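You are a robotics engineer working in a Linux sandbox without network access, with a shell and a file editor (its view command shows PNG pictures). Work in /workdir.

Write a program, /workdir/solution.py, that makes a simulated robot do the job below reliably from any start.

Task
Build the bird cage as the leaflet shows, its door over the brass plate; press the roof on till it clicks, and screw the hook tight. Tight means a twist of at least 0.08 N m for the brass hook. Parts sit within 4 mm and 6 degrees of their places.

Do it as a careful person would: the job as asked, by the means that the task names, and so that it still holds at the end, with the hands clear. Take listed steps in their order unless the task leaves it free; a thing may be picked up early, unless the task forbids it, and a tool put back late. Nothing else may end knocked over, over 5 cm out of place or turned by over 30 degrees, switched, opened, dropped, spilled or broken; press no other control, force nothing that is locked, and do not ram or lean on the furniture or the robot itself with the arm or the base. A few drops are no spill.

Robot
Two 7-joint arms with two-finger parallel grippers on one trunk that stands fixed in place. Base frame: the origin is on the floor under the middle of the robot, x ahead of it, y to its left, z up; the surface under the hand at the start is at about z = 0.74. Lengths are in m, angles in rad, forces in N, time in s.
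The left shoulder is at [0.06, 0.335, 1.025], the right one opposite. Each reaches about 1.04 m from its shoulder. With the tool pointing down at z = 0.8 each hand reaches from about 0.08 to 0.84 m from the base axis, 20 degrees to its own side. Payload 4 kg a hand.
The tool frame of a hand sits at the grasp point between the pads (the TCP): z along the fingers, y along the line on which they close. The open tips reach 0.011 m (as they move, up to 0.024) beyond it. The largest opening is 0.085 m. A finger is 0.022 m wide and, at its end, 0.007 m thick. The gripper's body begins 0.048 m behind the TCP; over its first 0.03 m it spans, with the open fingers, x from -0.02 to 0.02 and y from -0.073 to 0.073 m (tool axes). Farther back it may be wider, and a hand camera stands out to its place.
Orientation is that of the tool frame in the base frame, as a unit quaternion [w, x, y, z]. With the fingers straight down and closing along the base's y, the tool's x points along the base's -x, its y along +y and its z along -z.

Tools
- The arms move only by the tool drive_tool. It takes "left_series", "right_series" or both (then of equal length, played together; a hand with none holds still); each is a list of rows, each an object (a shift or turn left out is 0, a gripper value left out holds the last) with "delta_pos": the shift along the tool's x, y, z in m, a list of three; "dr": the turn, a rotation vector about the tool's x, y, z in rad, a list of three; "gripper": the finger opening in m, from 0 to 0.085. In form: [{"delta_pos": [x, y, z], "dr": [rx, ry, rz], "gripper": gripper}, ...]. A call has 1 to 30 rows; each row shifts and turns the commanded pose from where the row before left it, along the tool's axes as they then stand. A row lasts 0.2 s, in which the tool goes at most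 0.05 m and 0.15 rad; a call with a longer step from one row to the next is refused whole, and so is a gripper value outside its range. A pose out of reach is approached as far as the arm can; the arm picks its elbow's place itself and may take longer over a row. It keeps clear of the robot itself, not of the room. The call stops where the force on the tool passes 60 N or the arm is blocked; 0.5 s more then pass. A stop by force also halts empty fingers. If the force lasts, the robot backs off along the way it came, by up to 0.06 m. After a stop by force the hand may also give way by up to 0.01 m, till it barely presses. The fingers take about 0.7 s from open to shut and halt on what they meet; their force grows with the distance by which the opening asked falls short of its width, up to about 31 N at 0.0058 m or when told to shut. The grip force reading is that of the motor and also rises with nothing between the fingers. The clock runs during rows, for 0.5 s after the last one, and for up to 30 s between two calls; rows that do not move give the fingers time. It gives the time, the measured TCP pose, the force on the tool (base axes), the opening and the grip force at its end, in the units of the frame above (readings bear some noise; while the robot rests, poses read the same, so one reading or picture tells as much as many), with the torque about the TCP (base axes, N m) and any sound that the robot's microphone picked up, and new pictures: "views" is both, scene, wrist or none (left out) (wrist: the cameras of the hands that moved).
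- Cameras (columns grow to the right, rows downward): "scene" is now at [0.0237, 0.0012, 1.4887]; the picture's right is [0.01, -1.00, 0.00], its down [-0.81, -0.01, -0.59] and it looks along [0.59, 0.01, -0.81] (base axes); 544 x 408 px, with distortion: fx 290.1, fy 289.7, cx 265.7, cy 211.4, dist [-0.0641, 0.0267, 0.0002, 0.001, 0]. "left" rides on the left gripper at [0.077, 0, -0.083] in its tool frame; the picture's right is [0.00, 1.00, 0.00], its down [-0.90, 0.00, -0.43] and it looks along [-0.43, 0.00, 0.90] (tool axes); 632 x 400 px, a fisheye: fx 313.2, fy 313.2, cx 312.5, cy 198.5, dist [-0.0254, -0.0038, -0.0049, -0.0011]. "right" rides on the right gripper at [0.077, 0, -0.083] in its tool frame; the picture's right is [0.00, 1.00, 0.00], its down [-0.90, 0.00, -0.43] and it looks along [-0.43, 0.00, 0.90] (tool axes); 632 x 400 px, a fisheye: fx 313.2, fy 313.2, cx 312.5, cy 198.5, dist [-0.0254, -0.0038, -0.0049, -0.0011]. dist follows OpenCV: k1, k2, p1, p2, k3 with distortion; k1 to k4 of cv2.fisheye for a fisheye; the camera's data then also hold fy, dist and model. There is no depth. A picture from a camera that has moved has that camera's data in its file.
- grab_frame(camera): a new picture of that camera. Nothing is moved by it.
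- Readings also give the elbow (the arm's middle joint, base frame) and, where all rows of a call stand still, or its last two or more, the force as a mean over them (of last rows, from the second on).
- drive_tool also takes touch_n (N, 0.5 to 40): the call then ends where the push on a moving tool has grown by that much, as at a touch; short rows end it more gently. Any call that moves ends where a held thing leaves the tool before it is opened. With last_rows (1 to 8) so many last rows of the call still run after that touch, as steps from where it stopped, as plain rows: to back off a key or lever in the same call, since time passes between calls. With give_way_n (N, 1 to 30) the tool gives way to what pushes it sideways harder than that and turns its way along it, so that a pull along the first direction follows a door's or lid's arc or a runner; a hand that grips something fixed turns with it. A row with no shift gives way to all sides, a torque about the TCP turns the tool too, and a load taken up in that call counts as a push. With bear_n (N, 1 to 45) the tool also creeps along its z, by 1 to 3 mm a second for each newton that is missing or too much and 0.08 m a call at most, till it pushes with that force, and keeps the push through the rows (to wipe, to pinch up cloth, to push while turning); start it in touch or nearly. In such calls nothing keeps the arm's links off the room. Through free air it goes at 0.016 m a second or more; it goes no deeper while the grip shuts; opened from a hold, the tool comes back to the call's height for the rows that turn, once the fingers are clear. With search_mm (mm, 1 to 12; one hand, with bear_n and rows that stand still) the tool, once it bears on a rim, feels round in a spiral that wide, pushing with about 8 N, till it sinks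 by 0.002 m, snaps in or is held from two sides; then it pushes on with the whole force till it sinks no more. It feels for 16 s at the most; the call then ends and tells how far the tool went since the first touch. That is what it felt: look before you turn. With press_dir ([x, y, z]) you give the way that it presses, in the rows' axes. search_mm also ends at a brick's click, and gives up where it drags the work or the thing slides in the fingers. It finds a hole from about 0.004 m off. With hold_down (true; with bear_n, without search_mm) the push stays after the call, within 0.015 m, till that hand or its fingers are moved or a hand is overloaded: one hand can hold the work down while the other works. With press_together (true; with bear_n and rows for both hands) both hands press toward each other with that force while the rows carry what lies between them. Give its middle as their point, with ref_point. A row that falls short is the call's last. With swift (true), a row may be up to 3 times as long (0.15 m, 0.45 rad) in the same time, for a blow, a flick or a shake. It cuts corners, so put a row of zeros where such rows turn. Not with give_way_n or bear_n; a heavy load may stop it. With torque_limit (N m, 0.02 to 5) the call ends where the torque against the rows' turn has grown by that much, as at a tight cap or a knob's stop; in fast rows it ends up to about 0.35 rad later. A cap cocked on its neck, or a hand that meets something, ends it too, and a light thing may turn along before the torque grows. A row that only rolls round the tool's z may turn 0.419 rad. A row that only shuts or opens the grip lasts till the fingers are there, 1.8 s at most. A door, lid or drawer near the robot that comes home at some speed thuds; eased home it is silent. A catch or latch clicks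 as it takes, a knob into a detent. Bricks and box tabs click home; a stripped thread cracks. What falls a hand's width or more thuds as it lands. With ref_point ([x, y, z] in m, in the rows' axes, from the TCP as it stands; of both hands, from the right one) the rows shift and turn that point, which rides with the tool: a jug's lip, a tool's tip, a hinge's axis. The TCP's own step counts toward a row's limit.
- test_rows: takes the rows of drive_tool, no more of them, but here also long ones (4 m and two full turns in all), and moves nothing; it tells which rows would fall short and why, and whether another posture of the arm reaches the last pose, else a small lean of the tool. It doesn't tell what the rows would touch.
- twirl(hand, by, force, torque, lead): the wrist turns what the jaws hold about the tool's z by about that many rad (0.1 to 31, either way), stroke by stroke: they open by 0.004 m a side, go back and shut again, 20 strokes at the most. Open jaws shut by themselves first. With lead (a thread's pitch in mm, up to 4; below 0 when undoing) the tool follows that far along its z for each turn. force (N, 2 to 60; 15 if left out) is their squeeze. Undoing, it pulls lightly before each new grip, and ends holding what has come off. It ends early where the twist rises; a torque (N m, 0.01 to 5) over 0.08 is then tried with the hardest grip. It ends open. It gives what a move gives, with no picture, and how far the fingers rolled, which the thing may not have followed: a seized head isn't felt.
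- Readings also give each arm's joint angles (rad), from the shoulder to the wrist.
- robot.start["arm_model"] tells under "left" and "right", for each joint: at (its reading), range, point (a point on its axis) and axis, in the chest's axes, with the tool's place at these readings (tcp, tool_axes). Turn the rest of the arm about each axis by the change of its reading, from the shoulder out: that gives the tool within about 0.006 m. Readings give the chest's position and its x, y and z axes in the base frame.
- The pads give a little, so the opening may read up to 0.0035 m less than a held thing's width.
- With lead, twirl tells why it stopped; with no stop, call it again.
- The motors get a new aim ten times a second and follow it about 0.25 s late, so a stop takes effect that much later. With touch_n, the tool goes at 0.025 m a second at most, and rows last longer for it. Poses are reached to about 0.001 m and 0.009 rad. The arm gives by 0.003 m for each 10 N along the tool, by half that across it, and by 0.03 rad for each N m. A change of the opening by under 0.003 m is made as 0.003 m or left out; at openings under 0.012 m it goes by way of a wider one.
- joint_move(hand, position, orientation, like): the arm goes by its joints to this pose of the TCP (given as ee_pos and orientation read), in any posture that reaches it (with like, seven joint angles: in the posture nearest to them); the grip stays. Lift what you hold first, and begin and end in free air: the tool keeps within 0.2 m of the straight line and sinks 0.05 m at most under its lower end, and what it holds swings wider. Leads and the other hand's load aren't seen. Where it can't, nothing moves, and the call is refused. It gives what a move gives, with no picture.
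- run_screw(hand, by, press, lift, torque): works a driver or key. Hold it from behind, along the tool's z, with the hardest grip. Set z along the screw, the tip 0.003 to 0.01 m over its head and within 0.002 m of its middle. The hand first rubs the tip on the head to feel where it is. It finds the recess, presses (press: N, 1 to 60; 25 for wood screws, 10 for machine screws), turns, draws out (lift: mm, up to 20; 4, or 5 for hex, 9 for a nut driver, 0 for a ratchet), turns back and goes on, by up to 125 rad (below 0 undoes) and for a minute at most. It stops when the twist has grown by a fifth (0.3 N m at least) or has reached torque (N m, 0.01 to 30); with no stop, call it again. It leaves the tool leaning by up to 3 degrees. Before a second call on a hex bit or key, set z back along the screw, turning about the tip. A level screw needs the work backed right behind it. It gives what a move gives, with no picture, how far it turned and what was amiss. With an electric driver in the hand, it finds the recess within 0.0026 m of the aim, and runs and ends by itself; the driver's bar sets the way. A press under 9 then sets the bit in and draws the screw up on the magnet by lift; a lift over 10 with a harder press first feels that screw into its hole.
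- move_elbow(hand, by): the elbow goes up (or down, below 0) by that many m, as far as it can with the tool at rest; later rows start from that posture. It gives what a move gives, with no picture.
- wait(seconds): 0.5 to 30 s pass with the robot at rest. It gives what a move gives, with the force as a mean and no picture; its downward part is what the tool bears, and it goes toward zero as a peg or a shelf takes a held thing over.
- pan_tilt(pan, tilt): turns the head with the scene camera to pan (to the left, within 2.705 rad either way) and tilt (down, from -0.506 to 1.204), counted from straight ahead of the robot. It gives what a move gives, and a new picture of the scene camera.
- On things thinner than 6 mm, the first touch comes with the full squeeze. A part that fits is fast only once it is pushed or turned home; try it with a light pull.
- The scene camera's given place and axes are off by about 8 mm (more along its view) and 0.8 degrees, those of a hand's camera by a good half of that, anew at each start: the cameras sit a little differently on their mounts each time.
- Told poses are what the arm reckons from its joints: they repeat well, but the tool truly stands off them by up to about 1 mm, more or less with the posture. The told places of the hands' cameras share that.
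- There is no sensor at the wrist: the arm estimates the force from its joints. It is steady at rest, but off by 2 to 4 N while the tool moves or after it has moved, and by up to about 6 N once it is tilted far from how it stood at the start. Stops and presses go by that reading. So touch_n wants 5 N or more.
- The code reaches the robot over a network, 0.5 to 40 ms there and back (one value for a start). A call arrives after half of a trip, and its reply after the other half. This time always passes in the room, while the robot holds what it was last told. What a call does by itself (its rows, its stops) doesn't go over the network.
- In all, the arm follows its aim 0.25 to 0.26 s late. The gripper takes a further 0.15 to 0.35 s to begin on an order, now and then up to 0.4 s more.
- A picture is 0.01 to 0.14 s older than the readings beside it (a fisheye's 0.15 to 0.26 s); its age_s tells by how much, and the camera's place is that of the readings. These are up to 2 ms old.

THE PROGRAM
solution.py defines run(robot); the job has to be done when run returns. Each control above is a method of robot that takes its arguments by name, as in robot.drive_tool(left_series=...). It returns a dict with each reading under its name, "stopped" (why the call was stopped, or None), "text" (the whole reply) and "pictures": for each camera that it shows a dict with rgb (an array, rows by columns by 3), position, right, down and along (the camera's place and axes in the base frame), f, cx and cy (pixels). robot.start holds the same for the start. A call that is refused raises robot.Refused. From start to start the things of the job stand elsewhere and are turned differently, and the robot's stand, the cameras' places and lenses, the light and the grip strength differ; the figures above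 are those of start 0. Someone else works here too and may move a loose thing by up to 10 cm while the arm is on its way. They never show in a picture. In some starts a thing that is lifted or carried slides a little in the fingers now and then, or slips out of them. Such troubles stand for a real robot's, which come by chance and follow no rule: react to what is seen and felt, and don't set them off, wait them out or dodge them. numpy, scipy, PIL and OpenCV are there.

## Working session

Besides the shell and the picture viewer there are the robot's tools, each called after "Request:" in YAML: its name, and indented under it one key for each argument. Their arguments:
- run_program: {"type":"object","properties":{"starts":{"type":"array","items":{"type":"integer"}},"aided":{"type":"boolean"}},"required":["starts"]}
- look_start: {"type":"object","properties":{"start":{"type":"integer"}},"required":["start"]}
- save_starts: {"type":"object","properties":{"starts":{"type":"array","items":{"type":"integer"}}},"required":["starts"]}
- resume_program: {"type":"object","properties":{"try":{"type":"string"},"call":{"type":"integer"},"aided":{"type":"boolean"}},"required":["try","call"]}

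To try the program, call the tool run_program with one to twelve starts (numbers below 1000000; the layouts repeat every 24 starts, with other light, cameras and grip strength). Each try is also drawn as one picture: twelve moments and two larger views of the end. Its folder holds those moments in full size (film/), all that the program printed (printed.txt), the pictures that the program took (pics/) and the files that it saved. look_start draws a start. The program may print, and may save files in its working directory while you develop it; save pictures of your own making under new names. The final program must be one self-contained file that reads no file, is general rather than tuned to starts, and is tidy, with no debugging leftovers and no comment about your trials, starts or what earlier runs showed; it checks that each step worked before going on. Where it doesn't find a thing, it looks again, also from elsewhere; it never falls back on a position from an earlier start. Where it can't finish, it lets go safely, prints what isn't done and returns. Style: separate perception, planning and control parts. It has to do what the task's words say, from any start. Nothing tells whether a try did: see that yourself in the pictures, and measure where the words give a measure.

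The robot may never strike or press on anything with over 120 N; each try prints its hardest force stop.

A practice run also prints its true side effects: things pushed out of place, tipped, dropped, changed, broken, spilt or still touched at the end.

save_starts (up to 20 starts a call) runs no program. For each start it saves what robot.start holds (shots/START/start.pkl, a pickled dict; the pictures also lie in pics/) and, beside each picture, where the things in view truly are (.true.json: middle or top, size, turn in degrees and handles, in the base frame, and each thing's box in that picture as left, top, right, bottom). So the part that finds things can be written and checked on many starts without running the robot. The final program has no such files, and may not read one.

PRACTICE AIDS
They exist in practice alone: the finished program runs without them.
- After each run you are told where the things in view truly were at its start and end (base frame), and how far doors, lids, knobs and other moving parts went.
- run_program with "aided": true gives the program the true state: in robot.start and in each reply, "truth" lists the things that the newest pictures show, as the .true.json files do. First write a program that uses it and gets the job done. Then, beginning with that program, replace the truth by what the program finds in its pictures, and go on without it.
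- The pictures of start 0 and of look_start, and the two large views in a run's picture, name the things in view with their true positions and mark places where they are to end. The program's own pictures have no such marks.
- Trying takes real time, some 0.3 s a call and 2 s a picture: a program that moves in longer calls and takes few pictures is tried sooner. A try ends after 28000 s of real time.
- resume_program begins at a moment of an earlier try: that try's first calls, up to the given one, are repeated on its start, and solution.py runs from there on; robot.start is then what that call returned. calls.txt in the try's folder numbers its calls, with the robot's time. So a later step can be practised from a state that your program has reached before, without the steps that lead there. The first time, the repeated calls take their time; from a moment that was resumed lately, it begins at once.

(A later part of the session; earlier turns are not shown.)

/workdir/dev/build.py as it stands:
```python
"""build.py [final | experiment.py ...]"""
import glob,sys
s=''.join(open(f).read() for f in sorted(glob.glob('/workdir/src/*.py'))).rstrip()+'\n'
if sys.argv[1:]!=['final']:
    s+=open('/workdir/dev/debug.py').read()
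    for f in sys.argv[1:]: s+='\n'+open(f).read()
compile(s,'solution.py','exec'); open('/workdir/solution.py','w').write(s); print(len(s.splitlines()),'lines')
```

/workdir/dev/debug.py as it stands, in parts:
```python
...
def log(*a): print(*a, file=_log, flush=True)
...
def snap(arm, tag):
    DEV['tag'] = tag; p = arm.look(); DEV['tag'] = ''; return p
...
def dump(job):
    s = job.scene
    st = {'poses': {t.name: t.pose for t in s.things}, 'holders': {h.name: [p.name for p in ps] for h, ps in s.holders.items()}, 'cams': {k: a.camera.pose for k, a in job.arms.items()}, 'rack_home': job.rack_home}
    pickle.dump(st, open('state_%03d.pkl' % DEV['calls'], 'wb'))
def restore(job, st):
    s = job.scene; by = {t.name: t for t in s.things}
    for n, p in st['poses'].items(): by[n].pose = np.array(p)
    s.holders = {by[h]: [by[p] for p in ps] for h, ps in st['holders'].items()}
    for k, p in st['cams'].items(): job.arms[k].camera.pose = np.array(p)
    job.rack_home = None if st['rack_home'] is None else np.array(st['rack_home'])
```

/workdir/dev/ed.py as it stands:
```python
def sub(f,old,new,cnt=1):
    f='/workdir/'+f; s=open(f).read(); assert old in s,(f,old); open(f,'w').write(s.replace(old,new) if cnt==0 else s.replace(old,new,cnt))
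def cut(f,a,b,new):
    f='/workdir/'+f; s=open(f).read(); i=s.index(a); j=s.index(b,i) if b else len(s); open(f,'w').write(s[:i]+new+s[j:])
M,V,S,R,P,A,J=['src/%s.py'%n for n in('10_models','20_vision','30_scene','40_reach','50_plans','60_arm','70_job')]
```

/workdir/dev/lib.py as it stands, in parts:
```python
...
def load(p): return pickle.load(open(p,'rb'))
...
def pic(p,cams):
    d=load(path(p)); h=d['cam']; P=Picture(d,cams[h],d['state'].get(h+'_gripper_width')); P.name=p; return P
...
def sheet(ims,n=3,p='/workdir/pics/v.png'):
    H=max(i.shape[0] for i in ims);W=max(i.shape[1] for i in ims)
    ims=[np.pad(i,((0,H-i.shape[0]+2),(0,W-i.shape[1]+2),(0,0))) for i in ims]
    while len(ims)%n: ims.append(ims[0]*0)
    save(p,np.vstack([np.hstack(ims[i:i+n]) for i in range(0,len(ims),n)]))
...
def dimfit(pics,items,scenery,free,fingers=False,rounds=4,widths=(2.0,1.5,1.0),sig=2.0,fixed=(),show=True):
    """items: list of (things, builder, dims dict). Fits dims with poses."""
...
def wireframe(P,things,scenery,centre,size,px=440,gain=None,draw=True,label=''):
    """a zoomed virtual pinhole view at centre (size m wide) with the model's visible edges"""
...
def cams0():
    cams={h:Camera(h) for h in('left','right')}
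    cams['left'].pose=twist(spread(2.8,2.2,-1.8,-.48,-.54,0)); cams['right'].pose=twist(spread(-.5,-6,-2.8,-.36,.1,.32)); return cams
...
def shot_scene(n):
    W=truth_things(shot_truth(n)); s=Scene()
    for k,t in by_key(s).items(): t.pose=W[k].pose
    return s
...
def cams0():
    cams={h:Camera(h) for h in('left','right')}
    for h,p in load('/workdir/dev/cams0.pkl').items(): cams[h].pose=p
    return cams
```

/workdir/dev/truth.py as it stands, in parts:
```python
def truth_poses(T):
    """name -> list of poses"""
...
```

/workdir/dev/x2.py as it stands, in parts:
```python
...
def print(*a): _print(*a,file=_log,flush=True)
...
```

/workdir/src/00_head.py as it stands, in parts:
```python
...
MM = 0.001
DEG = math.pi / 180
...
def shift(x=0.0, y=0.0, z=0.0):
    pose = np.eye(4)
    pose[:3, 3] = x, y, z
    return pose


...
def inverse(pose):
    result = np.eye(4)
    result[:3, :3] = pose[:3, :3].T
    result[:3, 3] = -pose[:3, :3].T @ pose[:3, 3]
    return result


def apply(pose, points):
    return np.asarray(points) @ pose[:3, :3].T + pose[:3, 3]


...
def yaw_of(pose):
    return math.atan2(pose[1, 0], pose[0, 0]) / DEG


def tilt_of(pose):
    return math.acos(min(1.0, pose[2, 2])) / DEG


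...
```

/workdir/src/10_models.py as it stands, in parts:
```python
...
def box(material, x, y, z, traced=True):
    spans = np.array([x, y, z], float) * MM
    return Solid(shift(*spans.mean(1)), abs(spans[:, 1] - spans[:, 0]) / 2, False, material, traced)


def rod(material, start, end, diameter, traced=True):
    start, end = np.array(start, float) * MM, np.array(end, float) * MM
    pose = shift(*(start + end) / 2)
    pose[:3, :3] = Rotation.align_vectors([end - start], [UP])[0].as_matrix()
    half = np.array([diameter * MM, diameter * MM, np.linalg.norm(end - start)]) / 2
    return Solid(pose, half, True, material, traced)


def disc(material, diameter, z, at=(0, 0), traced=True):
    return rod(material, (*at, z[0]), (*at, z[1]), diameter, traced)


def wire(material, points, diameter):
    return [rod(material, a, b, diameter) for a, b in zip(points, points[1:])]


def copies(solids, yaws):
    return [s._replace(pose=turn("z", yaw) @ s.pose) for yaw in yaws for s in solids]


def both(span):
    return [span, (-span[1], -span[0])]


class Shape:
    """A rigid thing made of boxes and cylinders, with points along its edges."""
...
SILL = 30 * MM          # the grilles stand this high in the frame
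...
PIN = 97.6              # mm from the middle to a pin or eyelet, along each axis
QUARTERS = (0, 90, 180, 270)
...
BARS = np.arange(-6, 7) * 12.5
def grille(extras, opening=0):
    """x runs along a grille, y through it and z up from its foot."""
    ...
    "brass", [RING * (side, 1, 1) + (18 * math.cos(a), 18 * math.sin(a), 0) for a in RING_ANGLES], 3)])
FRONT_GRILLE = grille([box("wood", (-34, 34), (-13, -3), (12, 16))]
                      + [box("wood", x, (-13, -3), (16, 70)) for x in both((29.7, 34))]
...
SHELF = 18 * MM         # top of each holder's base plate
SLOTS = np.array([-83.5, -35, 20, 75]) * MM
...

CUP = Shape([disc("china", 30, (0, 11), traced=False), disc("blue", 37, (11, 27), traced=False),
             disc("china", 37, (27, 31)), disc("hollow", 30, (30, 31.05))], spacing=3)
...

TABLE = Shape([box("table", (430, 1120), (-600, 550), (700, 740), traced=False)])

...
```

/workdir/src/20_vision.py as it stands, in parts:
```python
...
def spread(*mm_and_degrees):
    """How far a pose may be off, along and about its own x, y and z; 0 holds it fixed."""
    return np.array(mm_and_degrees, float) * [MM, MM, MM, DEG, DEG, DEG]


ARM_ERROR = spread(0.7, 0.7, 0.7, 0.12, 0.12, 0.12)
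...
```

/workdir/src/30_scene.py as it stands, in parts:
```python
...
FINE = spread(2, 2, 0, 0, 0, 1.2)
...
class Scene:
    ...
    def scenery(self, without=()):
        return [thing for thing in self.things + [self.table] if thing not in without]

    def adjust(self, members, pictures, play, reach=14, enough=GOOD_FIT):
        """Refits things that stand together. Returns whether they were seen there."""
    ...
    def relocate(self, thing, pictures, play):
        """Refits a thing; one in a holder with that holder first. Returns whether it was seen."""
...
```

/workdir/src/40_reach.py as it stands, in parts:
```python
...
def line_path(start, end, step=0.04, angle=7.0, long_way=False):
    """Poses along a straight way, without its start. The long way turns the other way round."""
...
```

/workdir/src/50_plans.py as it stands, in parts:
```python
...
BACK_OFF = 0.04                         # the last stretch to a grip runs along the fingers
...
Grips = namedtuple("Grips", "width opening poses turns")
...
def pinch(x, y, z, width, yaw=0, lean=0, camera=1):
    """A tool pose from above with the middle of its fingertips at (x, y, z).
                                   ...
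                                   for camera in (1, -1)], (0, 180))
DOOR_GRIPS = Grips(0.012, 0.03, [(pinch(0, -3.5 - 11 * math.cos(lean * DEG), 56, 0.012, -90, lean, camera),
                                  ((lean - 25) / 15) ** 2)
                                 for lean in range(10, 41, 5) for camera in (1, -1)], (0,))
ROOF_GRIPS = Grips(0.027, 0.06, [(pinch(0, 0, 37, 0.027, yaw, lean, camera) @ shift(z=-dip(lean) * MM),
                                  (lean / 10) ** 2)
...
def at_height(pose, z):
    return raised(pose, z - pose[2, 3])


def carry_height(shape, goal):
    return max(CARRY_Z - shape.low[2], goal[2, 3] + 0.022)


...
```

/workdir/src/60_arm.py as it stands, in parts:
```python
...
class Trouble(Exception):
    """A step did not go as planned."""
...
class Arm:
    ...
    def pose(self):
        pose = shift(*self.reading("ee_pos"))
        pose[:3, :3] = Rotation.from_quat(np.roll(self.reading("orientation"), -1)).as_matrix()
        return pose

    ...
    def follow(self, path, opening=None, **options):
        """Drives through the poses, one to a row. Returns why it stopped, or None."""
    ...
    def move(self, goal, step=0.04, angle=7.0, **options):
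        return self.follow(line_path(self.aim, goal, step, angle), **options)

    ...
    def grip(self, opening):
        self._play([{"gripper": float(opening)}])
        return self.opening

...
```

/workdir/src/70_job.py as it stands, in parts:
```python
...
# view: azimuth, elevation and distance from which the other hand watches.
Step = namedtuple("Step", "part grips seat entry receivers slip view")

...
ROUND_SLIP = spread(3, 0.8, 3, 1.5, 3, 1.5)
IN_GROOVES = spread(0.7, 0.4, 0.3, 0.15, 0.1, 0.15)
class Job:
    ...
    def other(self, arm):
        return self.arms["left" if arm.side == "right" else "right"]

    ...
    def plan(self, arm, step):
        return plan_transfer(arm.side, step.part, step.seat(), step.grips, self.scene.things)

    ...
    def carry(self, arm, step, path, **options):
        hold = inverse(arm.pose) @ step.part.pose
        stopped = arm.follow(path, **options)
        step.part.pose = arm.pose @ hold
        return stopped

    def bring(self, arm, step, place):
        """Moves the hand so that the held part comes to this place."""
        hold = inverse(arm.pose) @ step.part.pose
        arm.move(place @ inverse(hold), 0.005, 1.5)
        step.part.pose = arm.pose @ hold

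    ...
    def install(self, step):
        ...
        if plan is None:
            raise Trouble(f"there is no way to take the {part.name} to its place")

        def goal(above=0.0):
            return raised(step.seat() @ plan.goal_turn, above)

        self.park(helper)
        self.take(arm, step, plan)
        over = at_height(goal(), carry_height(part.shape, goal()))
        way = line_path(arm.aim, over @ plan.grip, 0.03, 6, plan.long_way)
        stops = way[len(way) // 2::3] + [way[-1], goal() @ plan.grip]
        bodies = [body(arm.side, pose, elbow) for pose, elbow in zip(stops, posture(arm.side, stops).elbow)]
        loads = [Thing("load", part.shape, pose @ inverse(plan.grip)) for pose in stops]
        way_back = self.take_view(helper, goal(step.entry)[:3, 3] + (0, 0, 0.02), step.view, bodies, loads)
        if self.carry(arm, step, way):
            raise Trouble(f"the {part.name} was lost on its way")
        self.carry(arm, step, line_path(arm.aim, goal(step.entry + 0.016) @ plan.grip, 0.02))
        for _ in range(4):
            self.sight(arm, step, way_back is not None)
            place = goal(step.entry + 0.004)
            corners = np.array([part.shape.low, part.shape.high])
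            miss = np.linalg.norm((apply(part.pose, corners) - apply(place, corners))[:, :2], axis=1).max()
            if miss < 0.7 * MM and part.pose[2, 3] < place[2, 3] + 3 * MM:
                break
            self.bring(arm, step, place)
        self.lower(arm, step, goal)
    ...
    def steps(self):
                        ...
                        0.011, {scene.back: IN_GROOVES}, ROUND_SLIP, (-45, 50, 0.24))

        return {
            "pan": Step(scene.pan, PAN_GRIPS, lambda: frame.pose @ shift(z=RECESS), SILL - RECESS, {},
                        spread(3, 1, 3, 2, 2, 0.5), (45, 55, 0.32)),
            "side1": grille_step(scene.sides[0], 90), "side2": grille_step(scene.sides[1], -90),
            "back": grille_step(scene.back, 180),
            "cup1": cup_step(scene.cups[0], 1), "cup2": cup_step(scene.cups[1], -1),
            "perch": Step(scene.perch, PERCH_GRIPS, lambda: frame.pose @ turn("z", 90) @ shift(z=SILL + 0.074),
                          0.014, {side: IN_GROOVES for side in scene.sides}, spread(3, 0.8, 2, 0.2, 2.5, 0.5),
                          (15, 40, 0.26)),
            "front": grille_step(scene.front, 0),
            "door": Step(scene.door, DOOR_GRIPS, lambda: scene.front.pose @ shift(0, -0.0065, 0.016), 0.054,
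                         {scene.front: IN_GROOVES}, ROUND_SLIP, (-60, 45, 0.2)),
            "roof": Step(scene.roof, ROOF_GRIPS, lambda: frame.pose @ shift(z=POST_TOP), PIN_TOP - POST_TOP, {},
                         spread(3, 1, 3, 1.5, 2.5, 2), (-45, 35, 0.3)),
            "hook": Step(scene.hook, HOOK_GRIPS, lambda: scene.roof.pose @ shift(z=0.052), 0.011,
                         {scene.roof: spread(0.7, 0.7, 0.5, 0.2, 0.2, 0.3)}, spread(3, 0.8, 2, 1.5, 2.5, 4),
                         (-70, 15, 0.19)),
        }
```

View /workdir/pics/v.png

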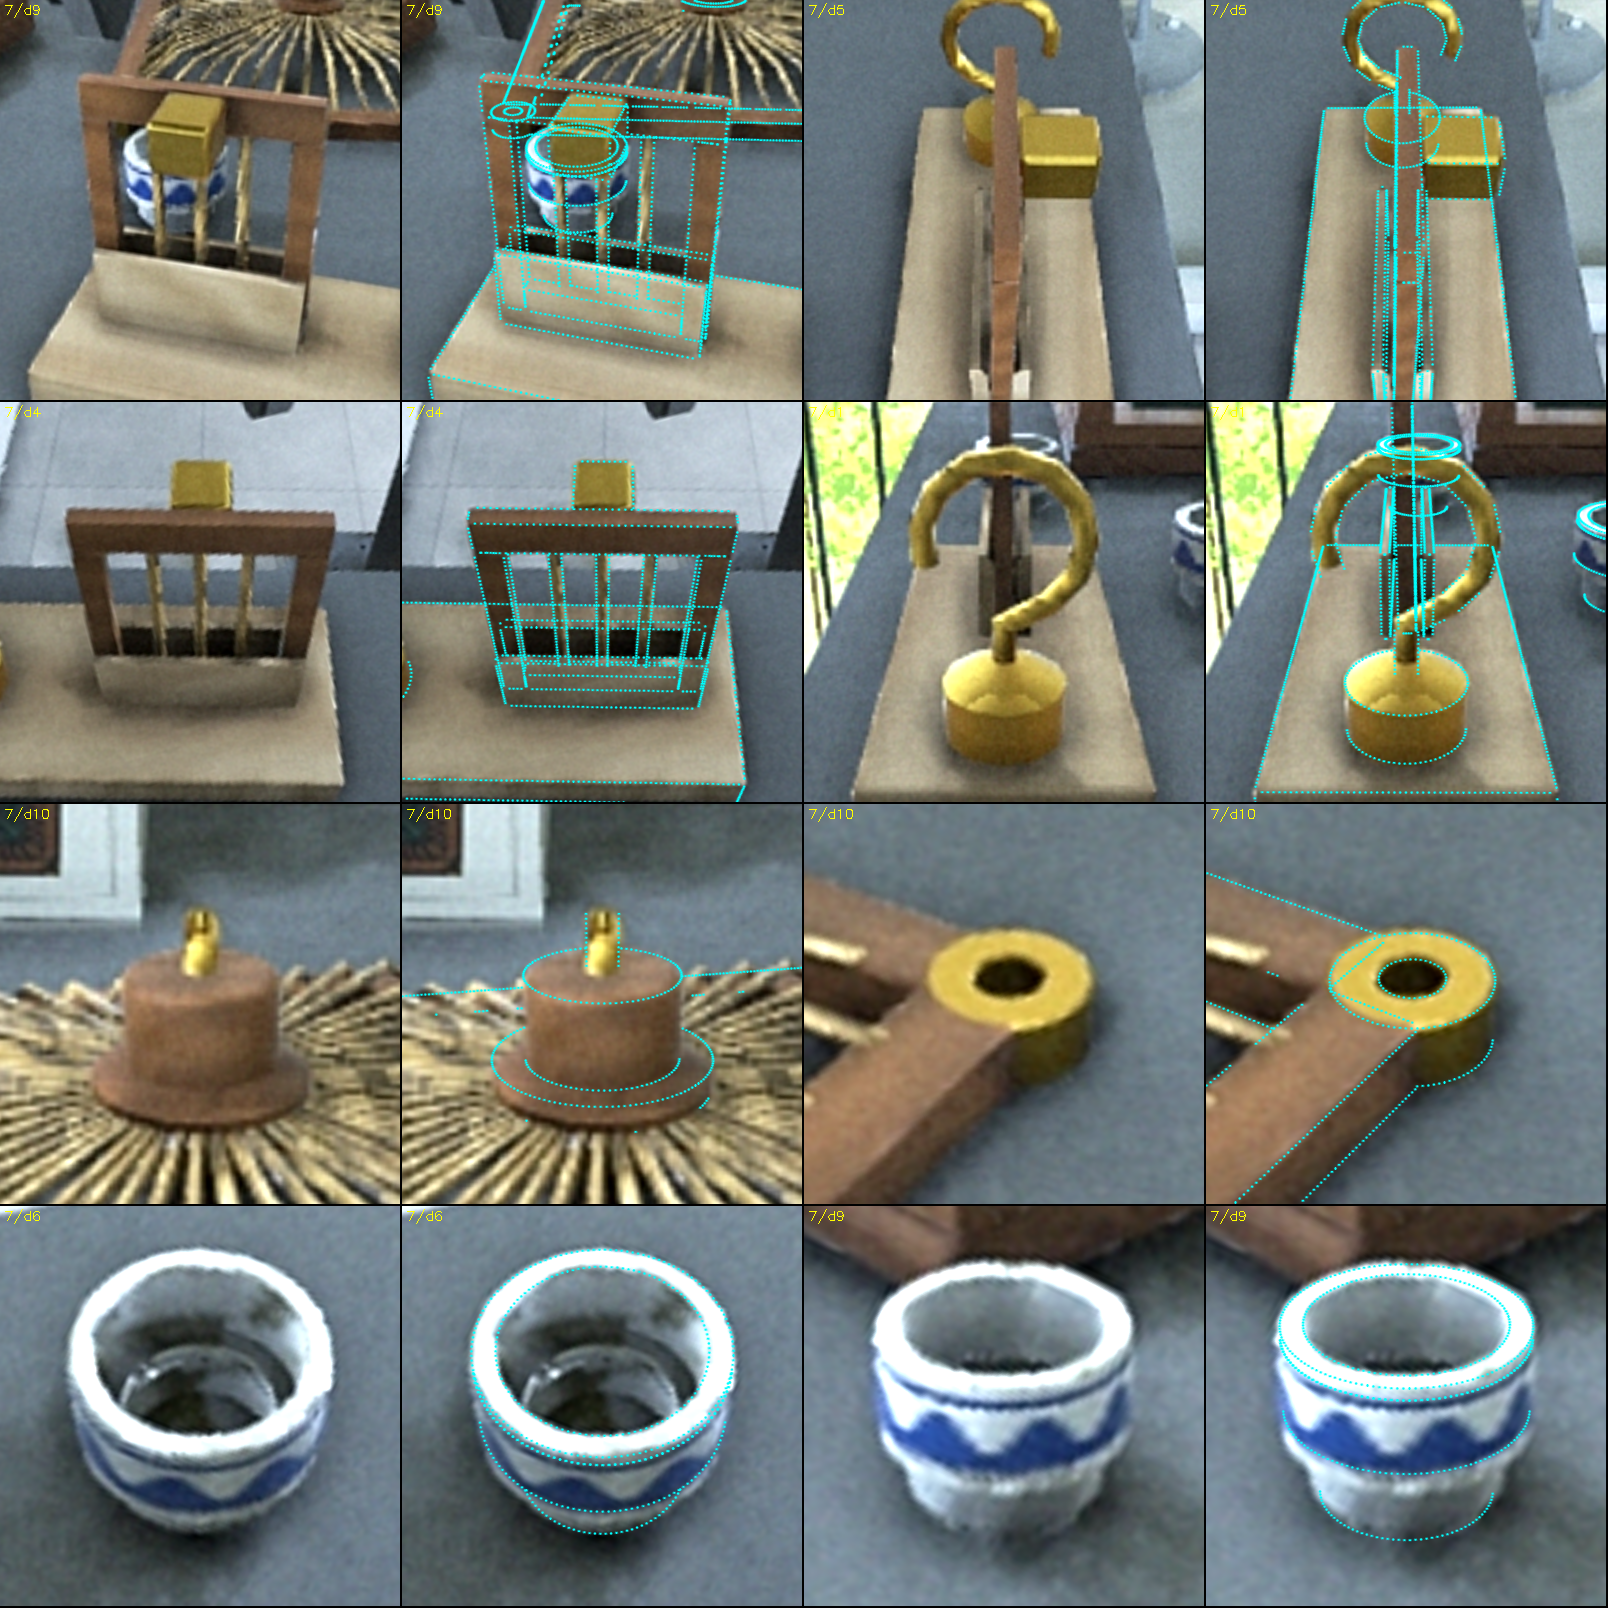

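```bash
cd /workdir && grep -n "front grille" runs/014_start0/log.txt | grep ' p0' | head -30; cat > dev/f12.py <<'E'
exec(open('/workdir/dev/lib.py').read())
cams=cams0()
s=shot_scene(0); ps=[pic('8/p%03d'%i,cams) for i in range(7,11)]
s.relocate(s.front,ps,FINE)
G=s.front; print(G.pose[:3,3],tilt_of(G.pose))
ims=[]
for P in ps:
    for c in ((-30,-8,60),(30,-8,60),(0,-8,20)):
        ims+=[wireframe(P,[G],[],apply(G.pose,np.array(c)*MM),.05 if c[0] else .09,380,draw=0)]
    ims+=[wireframe(P,[G],[],apply(G.pose,np.array((0,-8,40))*MM),.1,380,draw=1)]
sheet(ims,4)
E
python3 dev/f12.py
```

```text
427:  #362 p089 left take front grille
431:  #365 p090 left take front grille
442:  #375 p091 left take front grille
443:  #377 p092 right take front grille
447:  #380 p093 left take front grille
448:  #382 p094 right take front grille
458:  #389 p095 left check front grille
459:  #391 p096 right check front grille
[0.66 0.22 0.76] 0.0
```

View /workdir/pics/v.png

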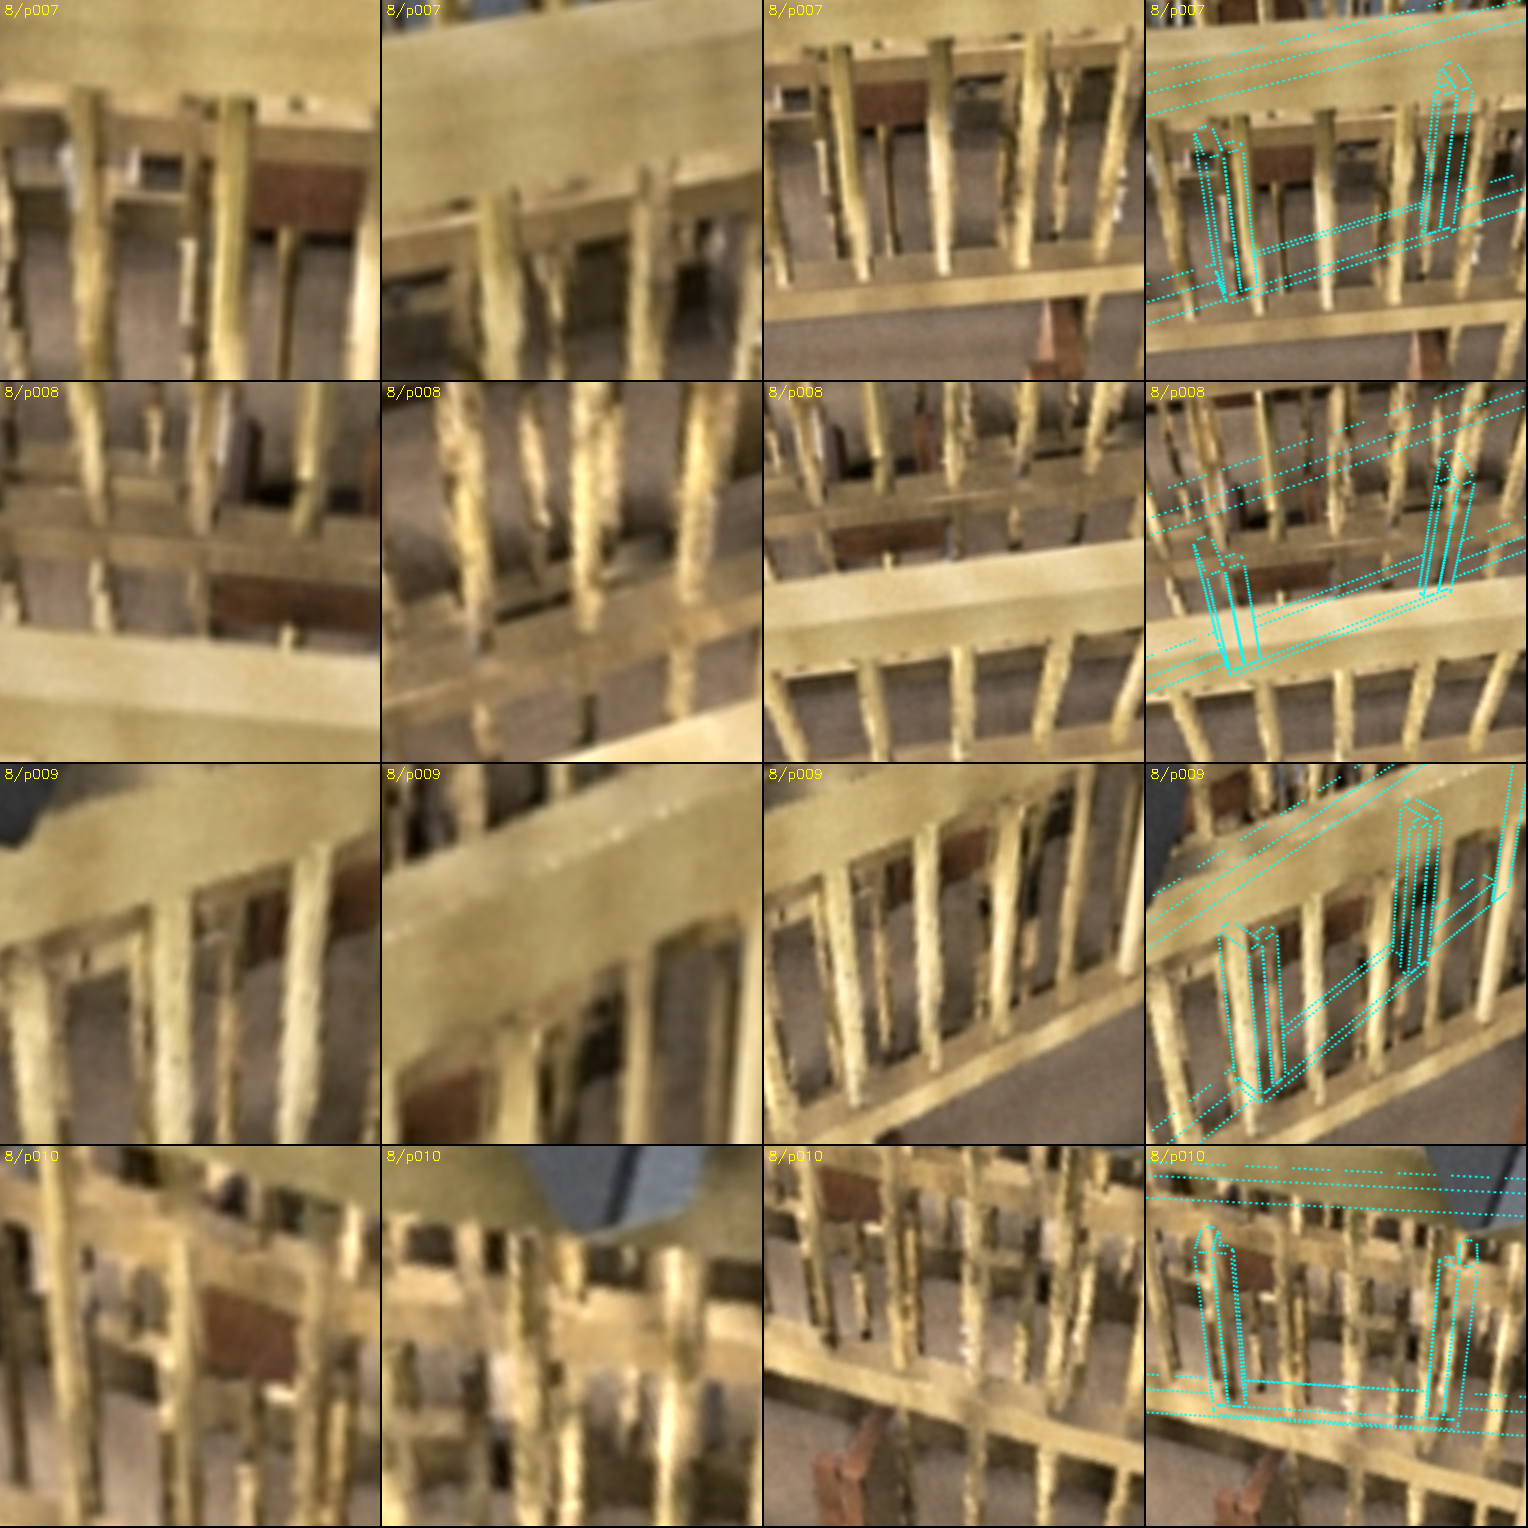

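```bash
cd /workdir && cat > dev/f12.py <<'E'
exec(open('/workdir/dev/lib.py').read())
cams=cams0()
s=shot_scene(0); ps=[pic('8/p%03d'%i,cams) for i in range(7,11)]
T=truth_poses(ps[0].data['truth']); print({k:[(p[:3,3],yaw_of(p)) for p in v] for k,v in T.items()})
G=s.front; G.pose=T['front grille'][0]
for t,k in zip([*s.sides,s.back],(1,2,3)): t.pose=G.pose@shift(y=SLOTS[k]-SLOTS[0])
s.rack.pose=G.pose@shift(0,-SLOTS[0],-SHELF); s.pan.pose=None
print(s.adjust([G],ps,spread(2,2,1,1.5,.2,1)))
print(G.pose[:3,3],tilt_of(G.pose))
if __name__=='__main__':
  ims=[]
  for P in ps:
    for c in ((-30,-8,60),(30,-8,60),(0,-8,20)):
        ims+=[wireframe(P,[G],[],apply(G.pose,np.array(c)*MM),.04 if c[0] else .09,380,draw=0)]
    ims+=[wireframe(P,[G],[],apply(G.pose,np.array((0,-8,40))*MM),.1,380,draw=1)]
  sheet(ims,4)
E
python3 dev/f12.py
```

```text
{'side grille': [(array([0.65, 0.24, 0.76]), -107.0), (array([0.7 , 0.23, 0.76]), -107.0)], 'back grille': [(array([0.75, 0.21, 0.76]), -107.0)], 'front grille': [(array([0.6 , 0.26, 0.76]), -107.0)], 'sliding door': [(array([ 0.48, -0.3 ,  0.76]), -90.0)], 'floor pan': [(array([ 0.61, -0.02,  0.76]), -90.0)], 'wooden perch': [(array([0.51, 0.38, 0.77]), -86.0)], 'seed cup': [(array([ 0.48, -0.17,  0.74]), -105.0), (array([ 0.55, -0.27,  0.74]), -101.0)], 'cage roof': [(array([ 0.73, -0.29,  0.74]), -78.0)], 'brass hook': [(array([ 0.48, -0.37,  0.76]), 0.0)], 'grille holder': [(array([0.68, 0.23, 0.74]), -107.0)], 'perch holder': [(array([0.51, 0.38, 0.74]), -86.0)], 'cage frame': [(array([ 0.61, -0.02,  0.74]), 0.0)], 'door holder': [(array([ 0.47, -0.32,  0.74]), -90.0)]}
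True
[0.6  0.26 0.76] 0.4416063654246565
```

View /workdir/pics/v.png

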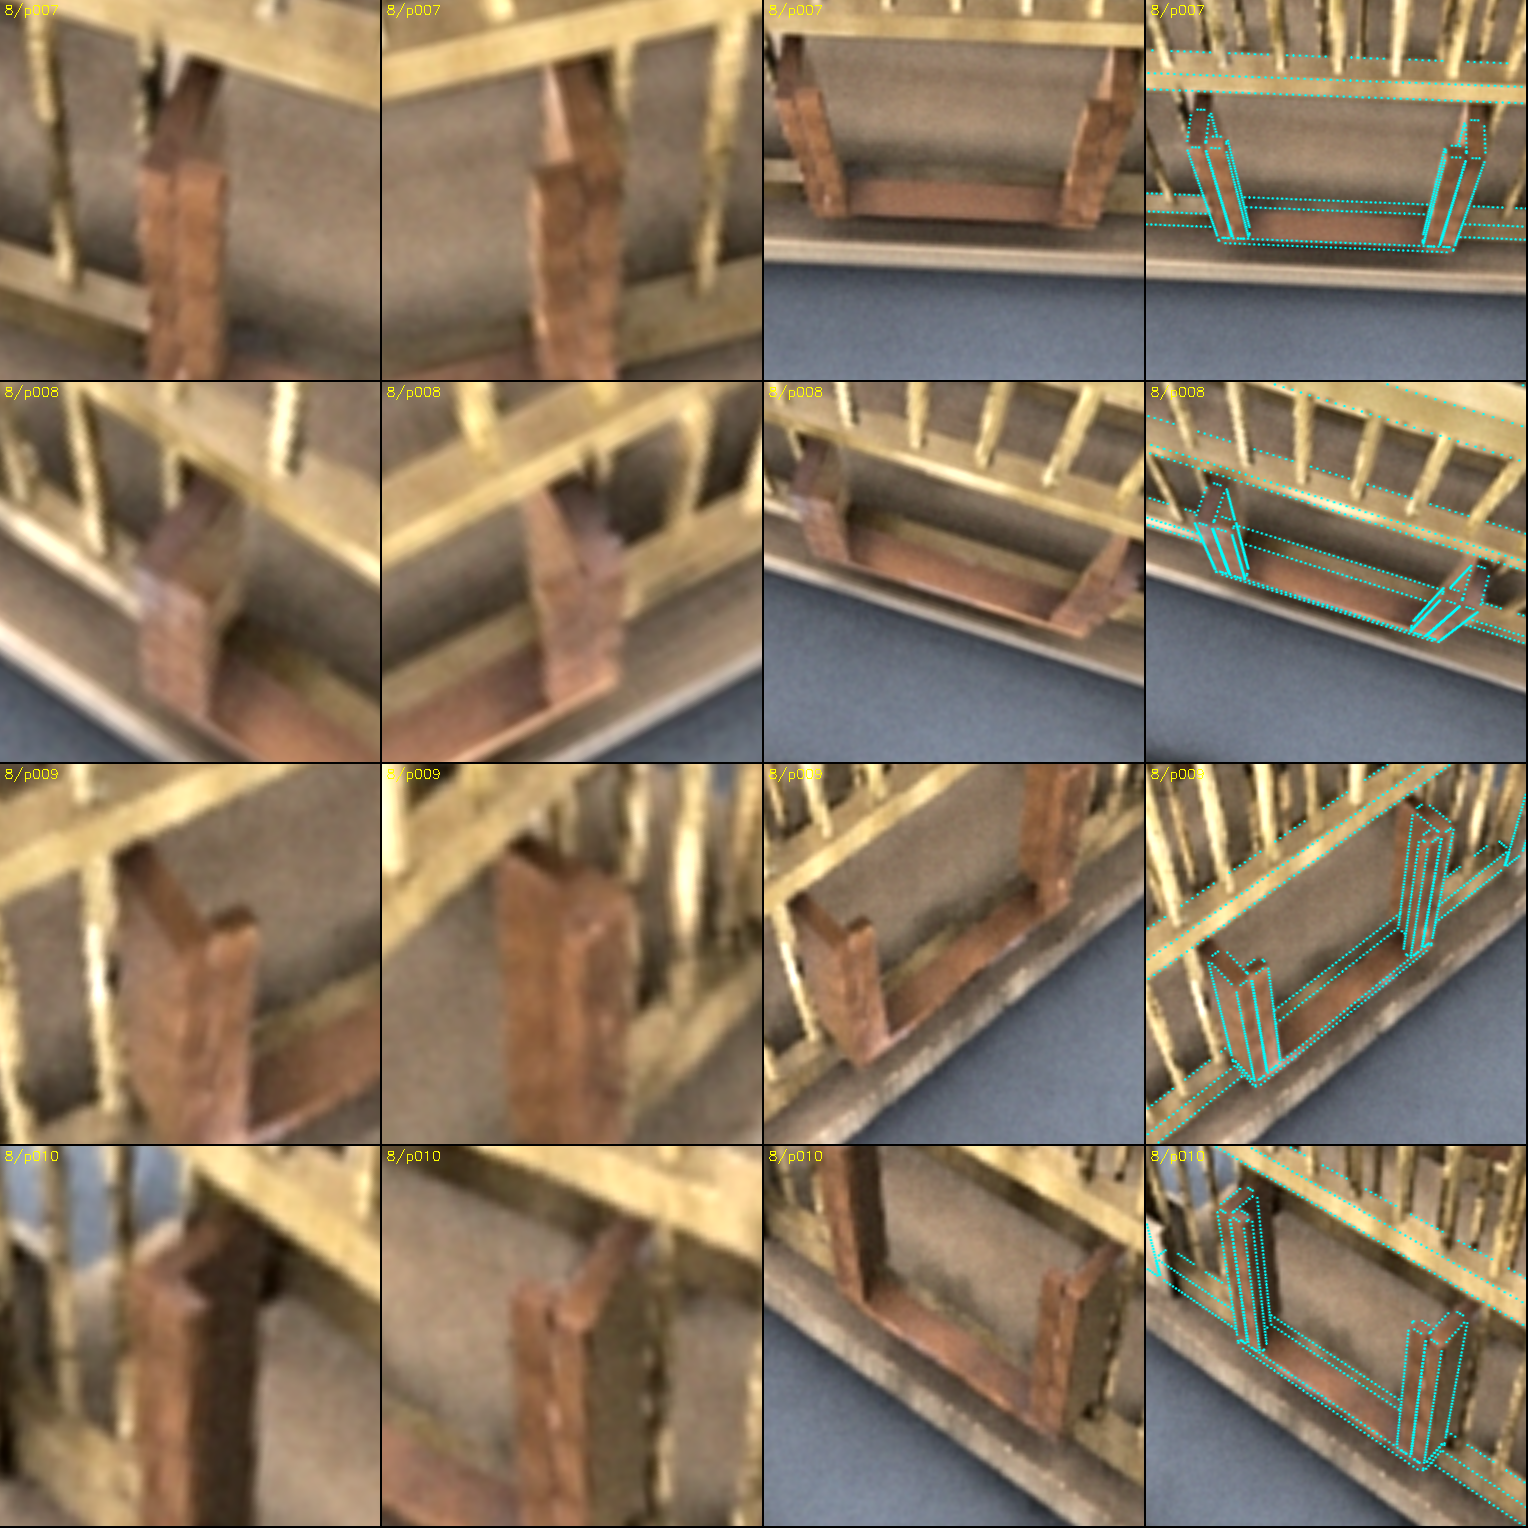

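```bash
cd /workdir && cat > dev/f13.py <<'E'
__name__='x'
exec(open('/workdir/dev/f12.py').read())
import inspect
def dd(f): return {k:v.default for k,v in inspect.signature(f).parameters.items()}
def front(w=90,st=81,t=3,top=148,tr=136,m0=78,m1=84.5,br=10,ro=34,ri=30,li=25.5,out=13,lip=10,rb=0,s0=8,s1=12,rt=70):
    rails = [box("bamboo", (-w, w), (-t, t), (tr, top)),box("bamboo", (-st, st), (-t, t), (m0, m1)),box("bamboo", (-st, st), (-t, t), (0, br))]
    stiles = [box("bamboo", x, (-t, t), (0, tr)) for x in both((st, w))]
    bars = [rod("bamboo", (x, 0, 85 if abs(x)<28 else 10), (x, 0, 136), 3, traced=False) for x in BARS]
    return Shape(rails+stiles+bars+[box("wood", (-ro, ro), (-out, -t), (s0, s1))]
                      + [box("wood", x, (-out, rb), (s1, rt)) for x in both((ri, ro))]
                      + [box("wood", x, (-out, -lip), (s1, rt)) for x in both((li, ri))],2.01)
D=dd(front)
fit=dimfit(ps,[([G],front,D)],s.scenery(),{G:spread(1,1,1.5,.5,.2,.3),**{p:ARM_ERROR for p in ps}},rounds=7,fixed=('top','t'),sig=3)
print(G.pose[:3,3]*1000)
ims=[]
for P in ps:
    for c in ((-30,-8,60),(30,-8,60),(-28,-8,15),(28,-8,15)):
        ims+=[wireframe(P,[G],[],apply(G.pose,np.array(c)*MM),.04,380,draw=1)]
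sheet(ims,4)
E
python3 dev/f13.py
```

```text
{'side grille': [(array([0.65, 0.24, 0.76]), -107.0), (array([0.7 , 0.23, 0.76]), -107.0)], 'back grille': [(array([0.75, 0.21, 0.76]), -107.0)], 'front grille': [(array([0.6 , 0.26, 0.76]), -107.0)], 'sliding door': [(array([ 0.48, -0.3 ,  0.76]), -90.0)], 'floor pan': [(array([ 0.61, -0.02,  0.76]), -90.0)], 'wooden perch': [(array([0.51, 0.38, 0.77]), -86.0)], 'seed cup': [(array([ 0.48, -0.17,  0.74]), -105.0), (array([ 0.55, -0.27,  0.74]), -101.0)], 'cage roof': [(array([ 0.73, -0.29,  0.74]), -78.0)], 'brass hook': [(array([ 0.48, -0.37,  0.76]), 0.0)], 'grille holder': [(array([0.68, 0.23, 0.74]), -107.0)], 'perch holder': [(array([0.51, 0.38, 0.74]), -86.0)], 'cage frame': [(array([ 0.61, -0.02,  0.74]), 0.0)], 'door holder': [(array([ 0.47, -0.32,  0.74]), -90.0)]}
True
[0.6  0.26 0.76] 0.4416063654246565
w=91.4(0.4) st=81.4(0.3) tr=136.5(0.1) m0=77.3(0.3) m1=84.4(0.3) br=9.7(0.7) ro=34.2(0.2) ri=30.5(0.2) li=25.3(0.2) out=12.7(0.1) lip=9.7(0.3) rb=2.7(0.3) s0=10.6(0.9) s1=13.0(0.7) rt=69.0(0.4)  rms 0.32
[600.65 260.84 756.  ]
```

View /workdir/pics/v.png

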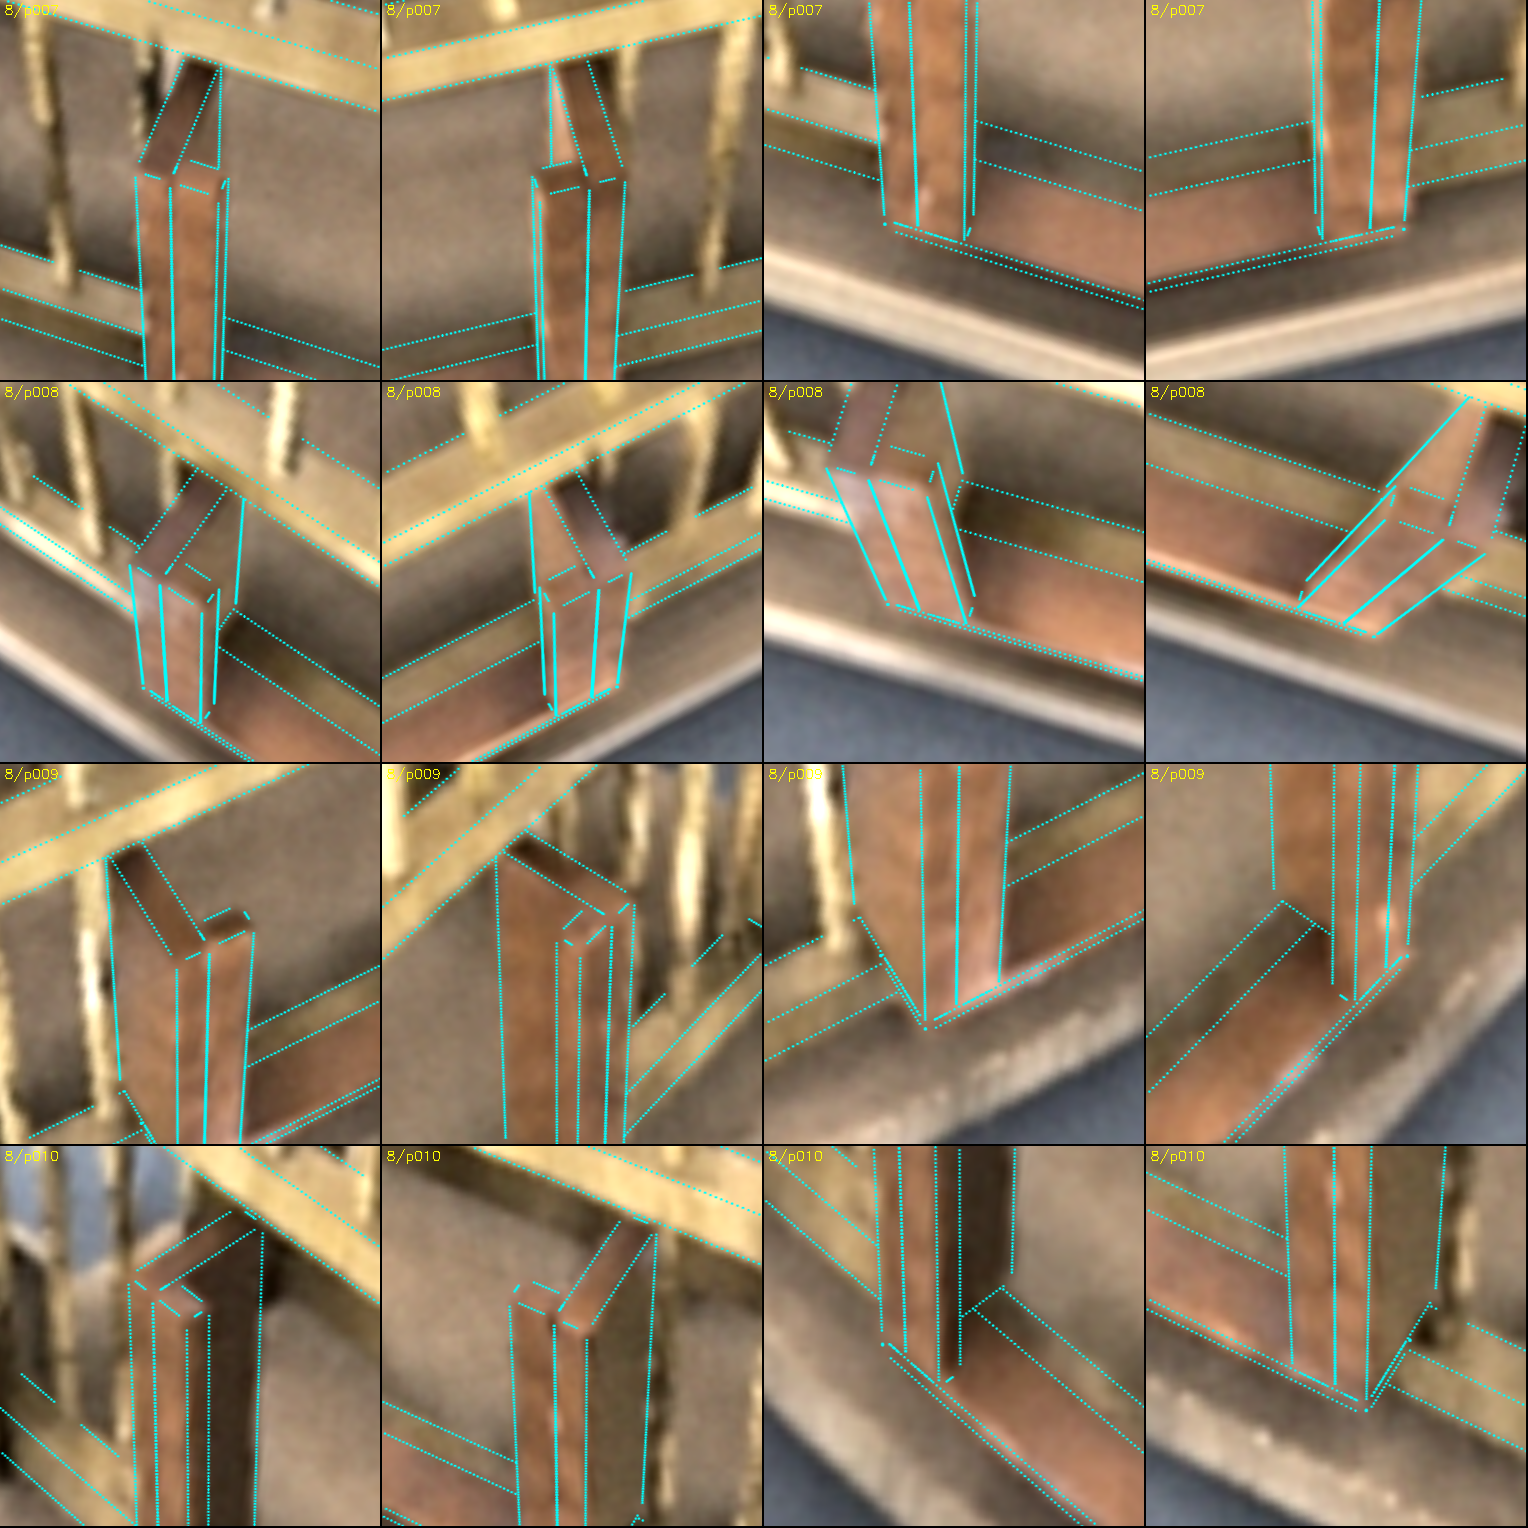

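```bash
cd /workdir
python3 - <<'E'
exec(open('dev/ed.py').read())
cut(M,'FRONT_GRILLE = grille(','\nSHELF','''FRONT_GRILLE = grille([box("wood", (-34, 34), (-12.8, -3), (9, 12.5))]
                      + [box("wood", x, (-12.8, 2.8), (12.5, 69)) for x in both((30.5, 34.2))]
                      + [box("wood", x, (-12.8, -9.8), (12.5, 69)) for x in both((25.3, 30.5))], opening=28)
''')
cut(M,'CUP = Shape(','TABLE = Shape','''CUP = Shape([disc("china", 28, (0, 13), traced=False), disc("blue", 37, (13, 28), traced=False),
             disc("china", 37, (28, 31)), disc("hollow", 30, (30, 31.05))], spacing=3)

DOOR = Shape([box("wood", (-29, 29), (-2.5, 2.5), (62.5, 72)), box("wood", (-22.2, 22.2), (-2.5, 2.5), (0, 8)),
              box("brass", (-6.8, 6.8), (-19.2, -2.5), (59.5, 71))]
             + [box("wood", x, (-2.5, 2.5), (0, 62.5)) for x in both((22.2, 29))]
             + [rod("bamboo", (x, 0, 8), (x, 0, 62.5), 3, traced=False) for x in (-11, 0, 11)], spacing=3)
DOOR_HOLDER = Shape([box("pine", (-64.8, 64.8), (-29.8, 29.8), (0, 17.5))]
                    + [box("pine", (-53.2, 3.2), y, (17.5, 42)) for y in both((4, 7))])

HOOK = Shape([disc("brass", 26, (0, 13))]
             + wire("brass", [(0, 0, 13), (0, 0, 26)]
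                    + [(16.1 * math.cos(a * DEG), 0, 44.5 + 16.1 * math.sin(a * DEG)) for a in range(-60, 211, 30)], 5),
             spacing=3)

ROOF = Shape([disc("wood", 39.5, (31.5, 36.5)), disc("wood", 27.6, (36.5, 52)), disc("brass", 5.8, (52, 63))]
             + copies([box("wood", (89.2, 103.7), (-90, 90), (0, 10)),
                       disc("brass", 20.5, (0, 10.2), (PIN, PIN)),
                       disc("hollow", 8.3, (9, 10.25), (PIN, PIN))]
                      + [rod("bamboo", (17, y / 5, 31), (92, y, 11), 3, traced=False) for y in np.arange(-6, 7) * 14.5],
                      QUARTERS))

''')
cut(P,'DOOR_GRIPS =','ROOF_GRIPS','''DOOR_GRIPS = Grips(0.014, 0.032, [(pinch(0, -4 - 11 * math.cos(lean * DEG), 55, 0.014, -90, lean, camera),
                                   ((lean - 25) / 15) ** 2 + 6 * (camera < 0))
                                  for lean in range(10, 41, 5) for camera in (1, -1)], (0,))
''')
sub(P,'ROOF_GRIPS = Grips(0.027, 0.06, [(pinch(0, 0, 37, 0.027,','ROOF_GRIPS = Grips(0.0275, 0.06, [(pinch(0, 0, 38, 0.0275,')
sub(J,'''Step = namedtuple("Step", "part grips seat entry receivers slip view")''','''Step = namedtuple("Step", "part grips seat entry receivers slip view standoff", defaults=[0.0])''')
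sub(J,'''        over = at_height(goal(), carry_height(part.shape, goal()))
''','''        aside = shift(y=-step.standoff)
        over = at_height(goal(), carry_height(part.shape, goal())) @ aside
''')
sub(J,'''        self.carry(arm, step, line_path(arm.aim, goal(step.entry + 0.016) @ plan.grip, 0.02))
''','''        if self.carry(arm, step, line_path(arm.aim, goal(step.entry + 0.016) @ aside @ plan.grip, 0.005), touch_n=9):
            raise Trouble(f"the {part.name} met something on its way")
''')
sub(J,'''        arm.move(place @ inverse(hold), 0.005, 1.5)
''','''        arm.move(place @ inverse(hold), 0.003, 1.0, touch_n=9)
''')
sub(J,'''lambda: scene.front.pose @ shift(0, -0.0065, 0.016), 0.054,
                         {scene.front: IN_GROOVES}, ROUND_SLIP, (-60, 45, 0.2)),''','''lambda: scene.front.pose @ shift(0, -0.0063, 0.0125), 0.0565,
                         {scene.front: IN_GROOVES}, ROUND_SLIP, (-60, 35, 0.2), 0.012),''')
sub(J,'shift(z=SILL + 0.074)','shift(z=SILL + 0.076)')
E
cat > dev/mkres.py <<'E'
"""mkres.py run call -> dev/_st.py with ST = state"""
import sys,glob,pickle,numpy as np
st=pickle.load(open(glob.glob('/workdir/runs/%03d_*/state_%03d.pkl'%(int(sys.argv[1]),int(sys.argv[2])))[0],'rb'))
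def c(x):
    if isinstance(x,dict): return {k:c(v) for k,v in x.items()}
    if isinstance(x,np.ndarray): return x.tolist()
    return x
open('/workdir/dev/_st.py','w').write('ST = '+repr(c(st))+'\n')
E
python3 dev/mkres.py 14 393
cat > dev/e9.py <<'E'
def run(robot):
    job = Job(robot); restore(job, ST)
    try:
        S = job.steps()
        job.install(S['door'])
        def lg(self, arm, grips):
            snap(arm, 'on'); snap(self.other(arm), 'on')
            for f in (10, 18, 26, 34, 42):
                arm.follow([arm.aim] * 6, bear_n=f)
            snap(arm, 'pressed'); snap(self.other(arm), 'pressed')
            arm.grip(grips.width + 0.008); arm.move(arm.aim @ shift(z=-BACK_OFF), 0.01)
        Job.let_go = lg
        job.install(S['roof'])
    except Trouble as e:
        print('TROUBLE', e); log('TROUBLE', e)
    dump(job)
E
python3 dev/build.py dev/truth.py dev/aid.py dev/_st.py dev/e9.py; sed -n '390,396p' runs/014_start0/calls.txt | cut -c1-200
```

```text
1613 lines
390 715.6 s wait
391 715.6 s grab_frame
392 718.0 s drive_tool
393 719.1 s drive_tool
394 722.7 s joint_move
395 730.7 s joint_move
396 732.2 s drive_tool
```

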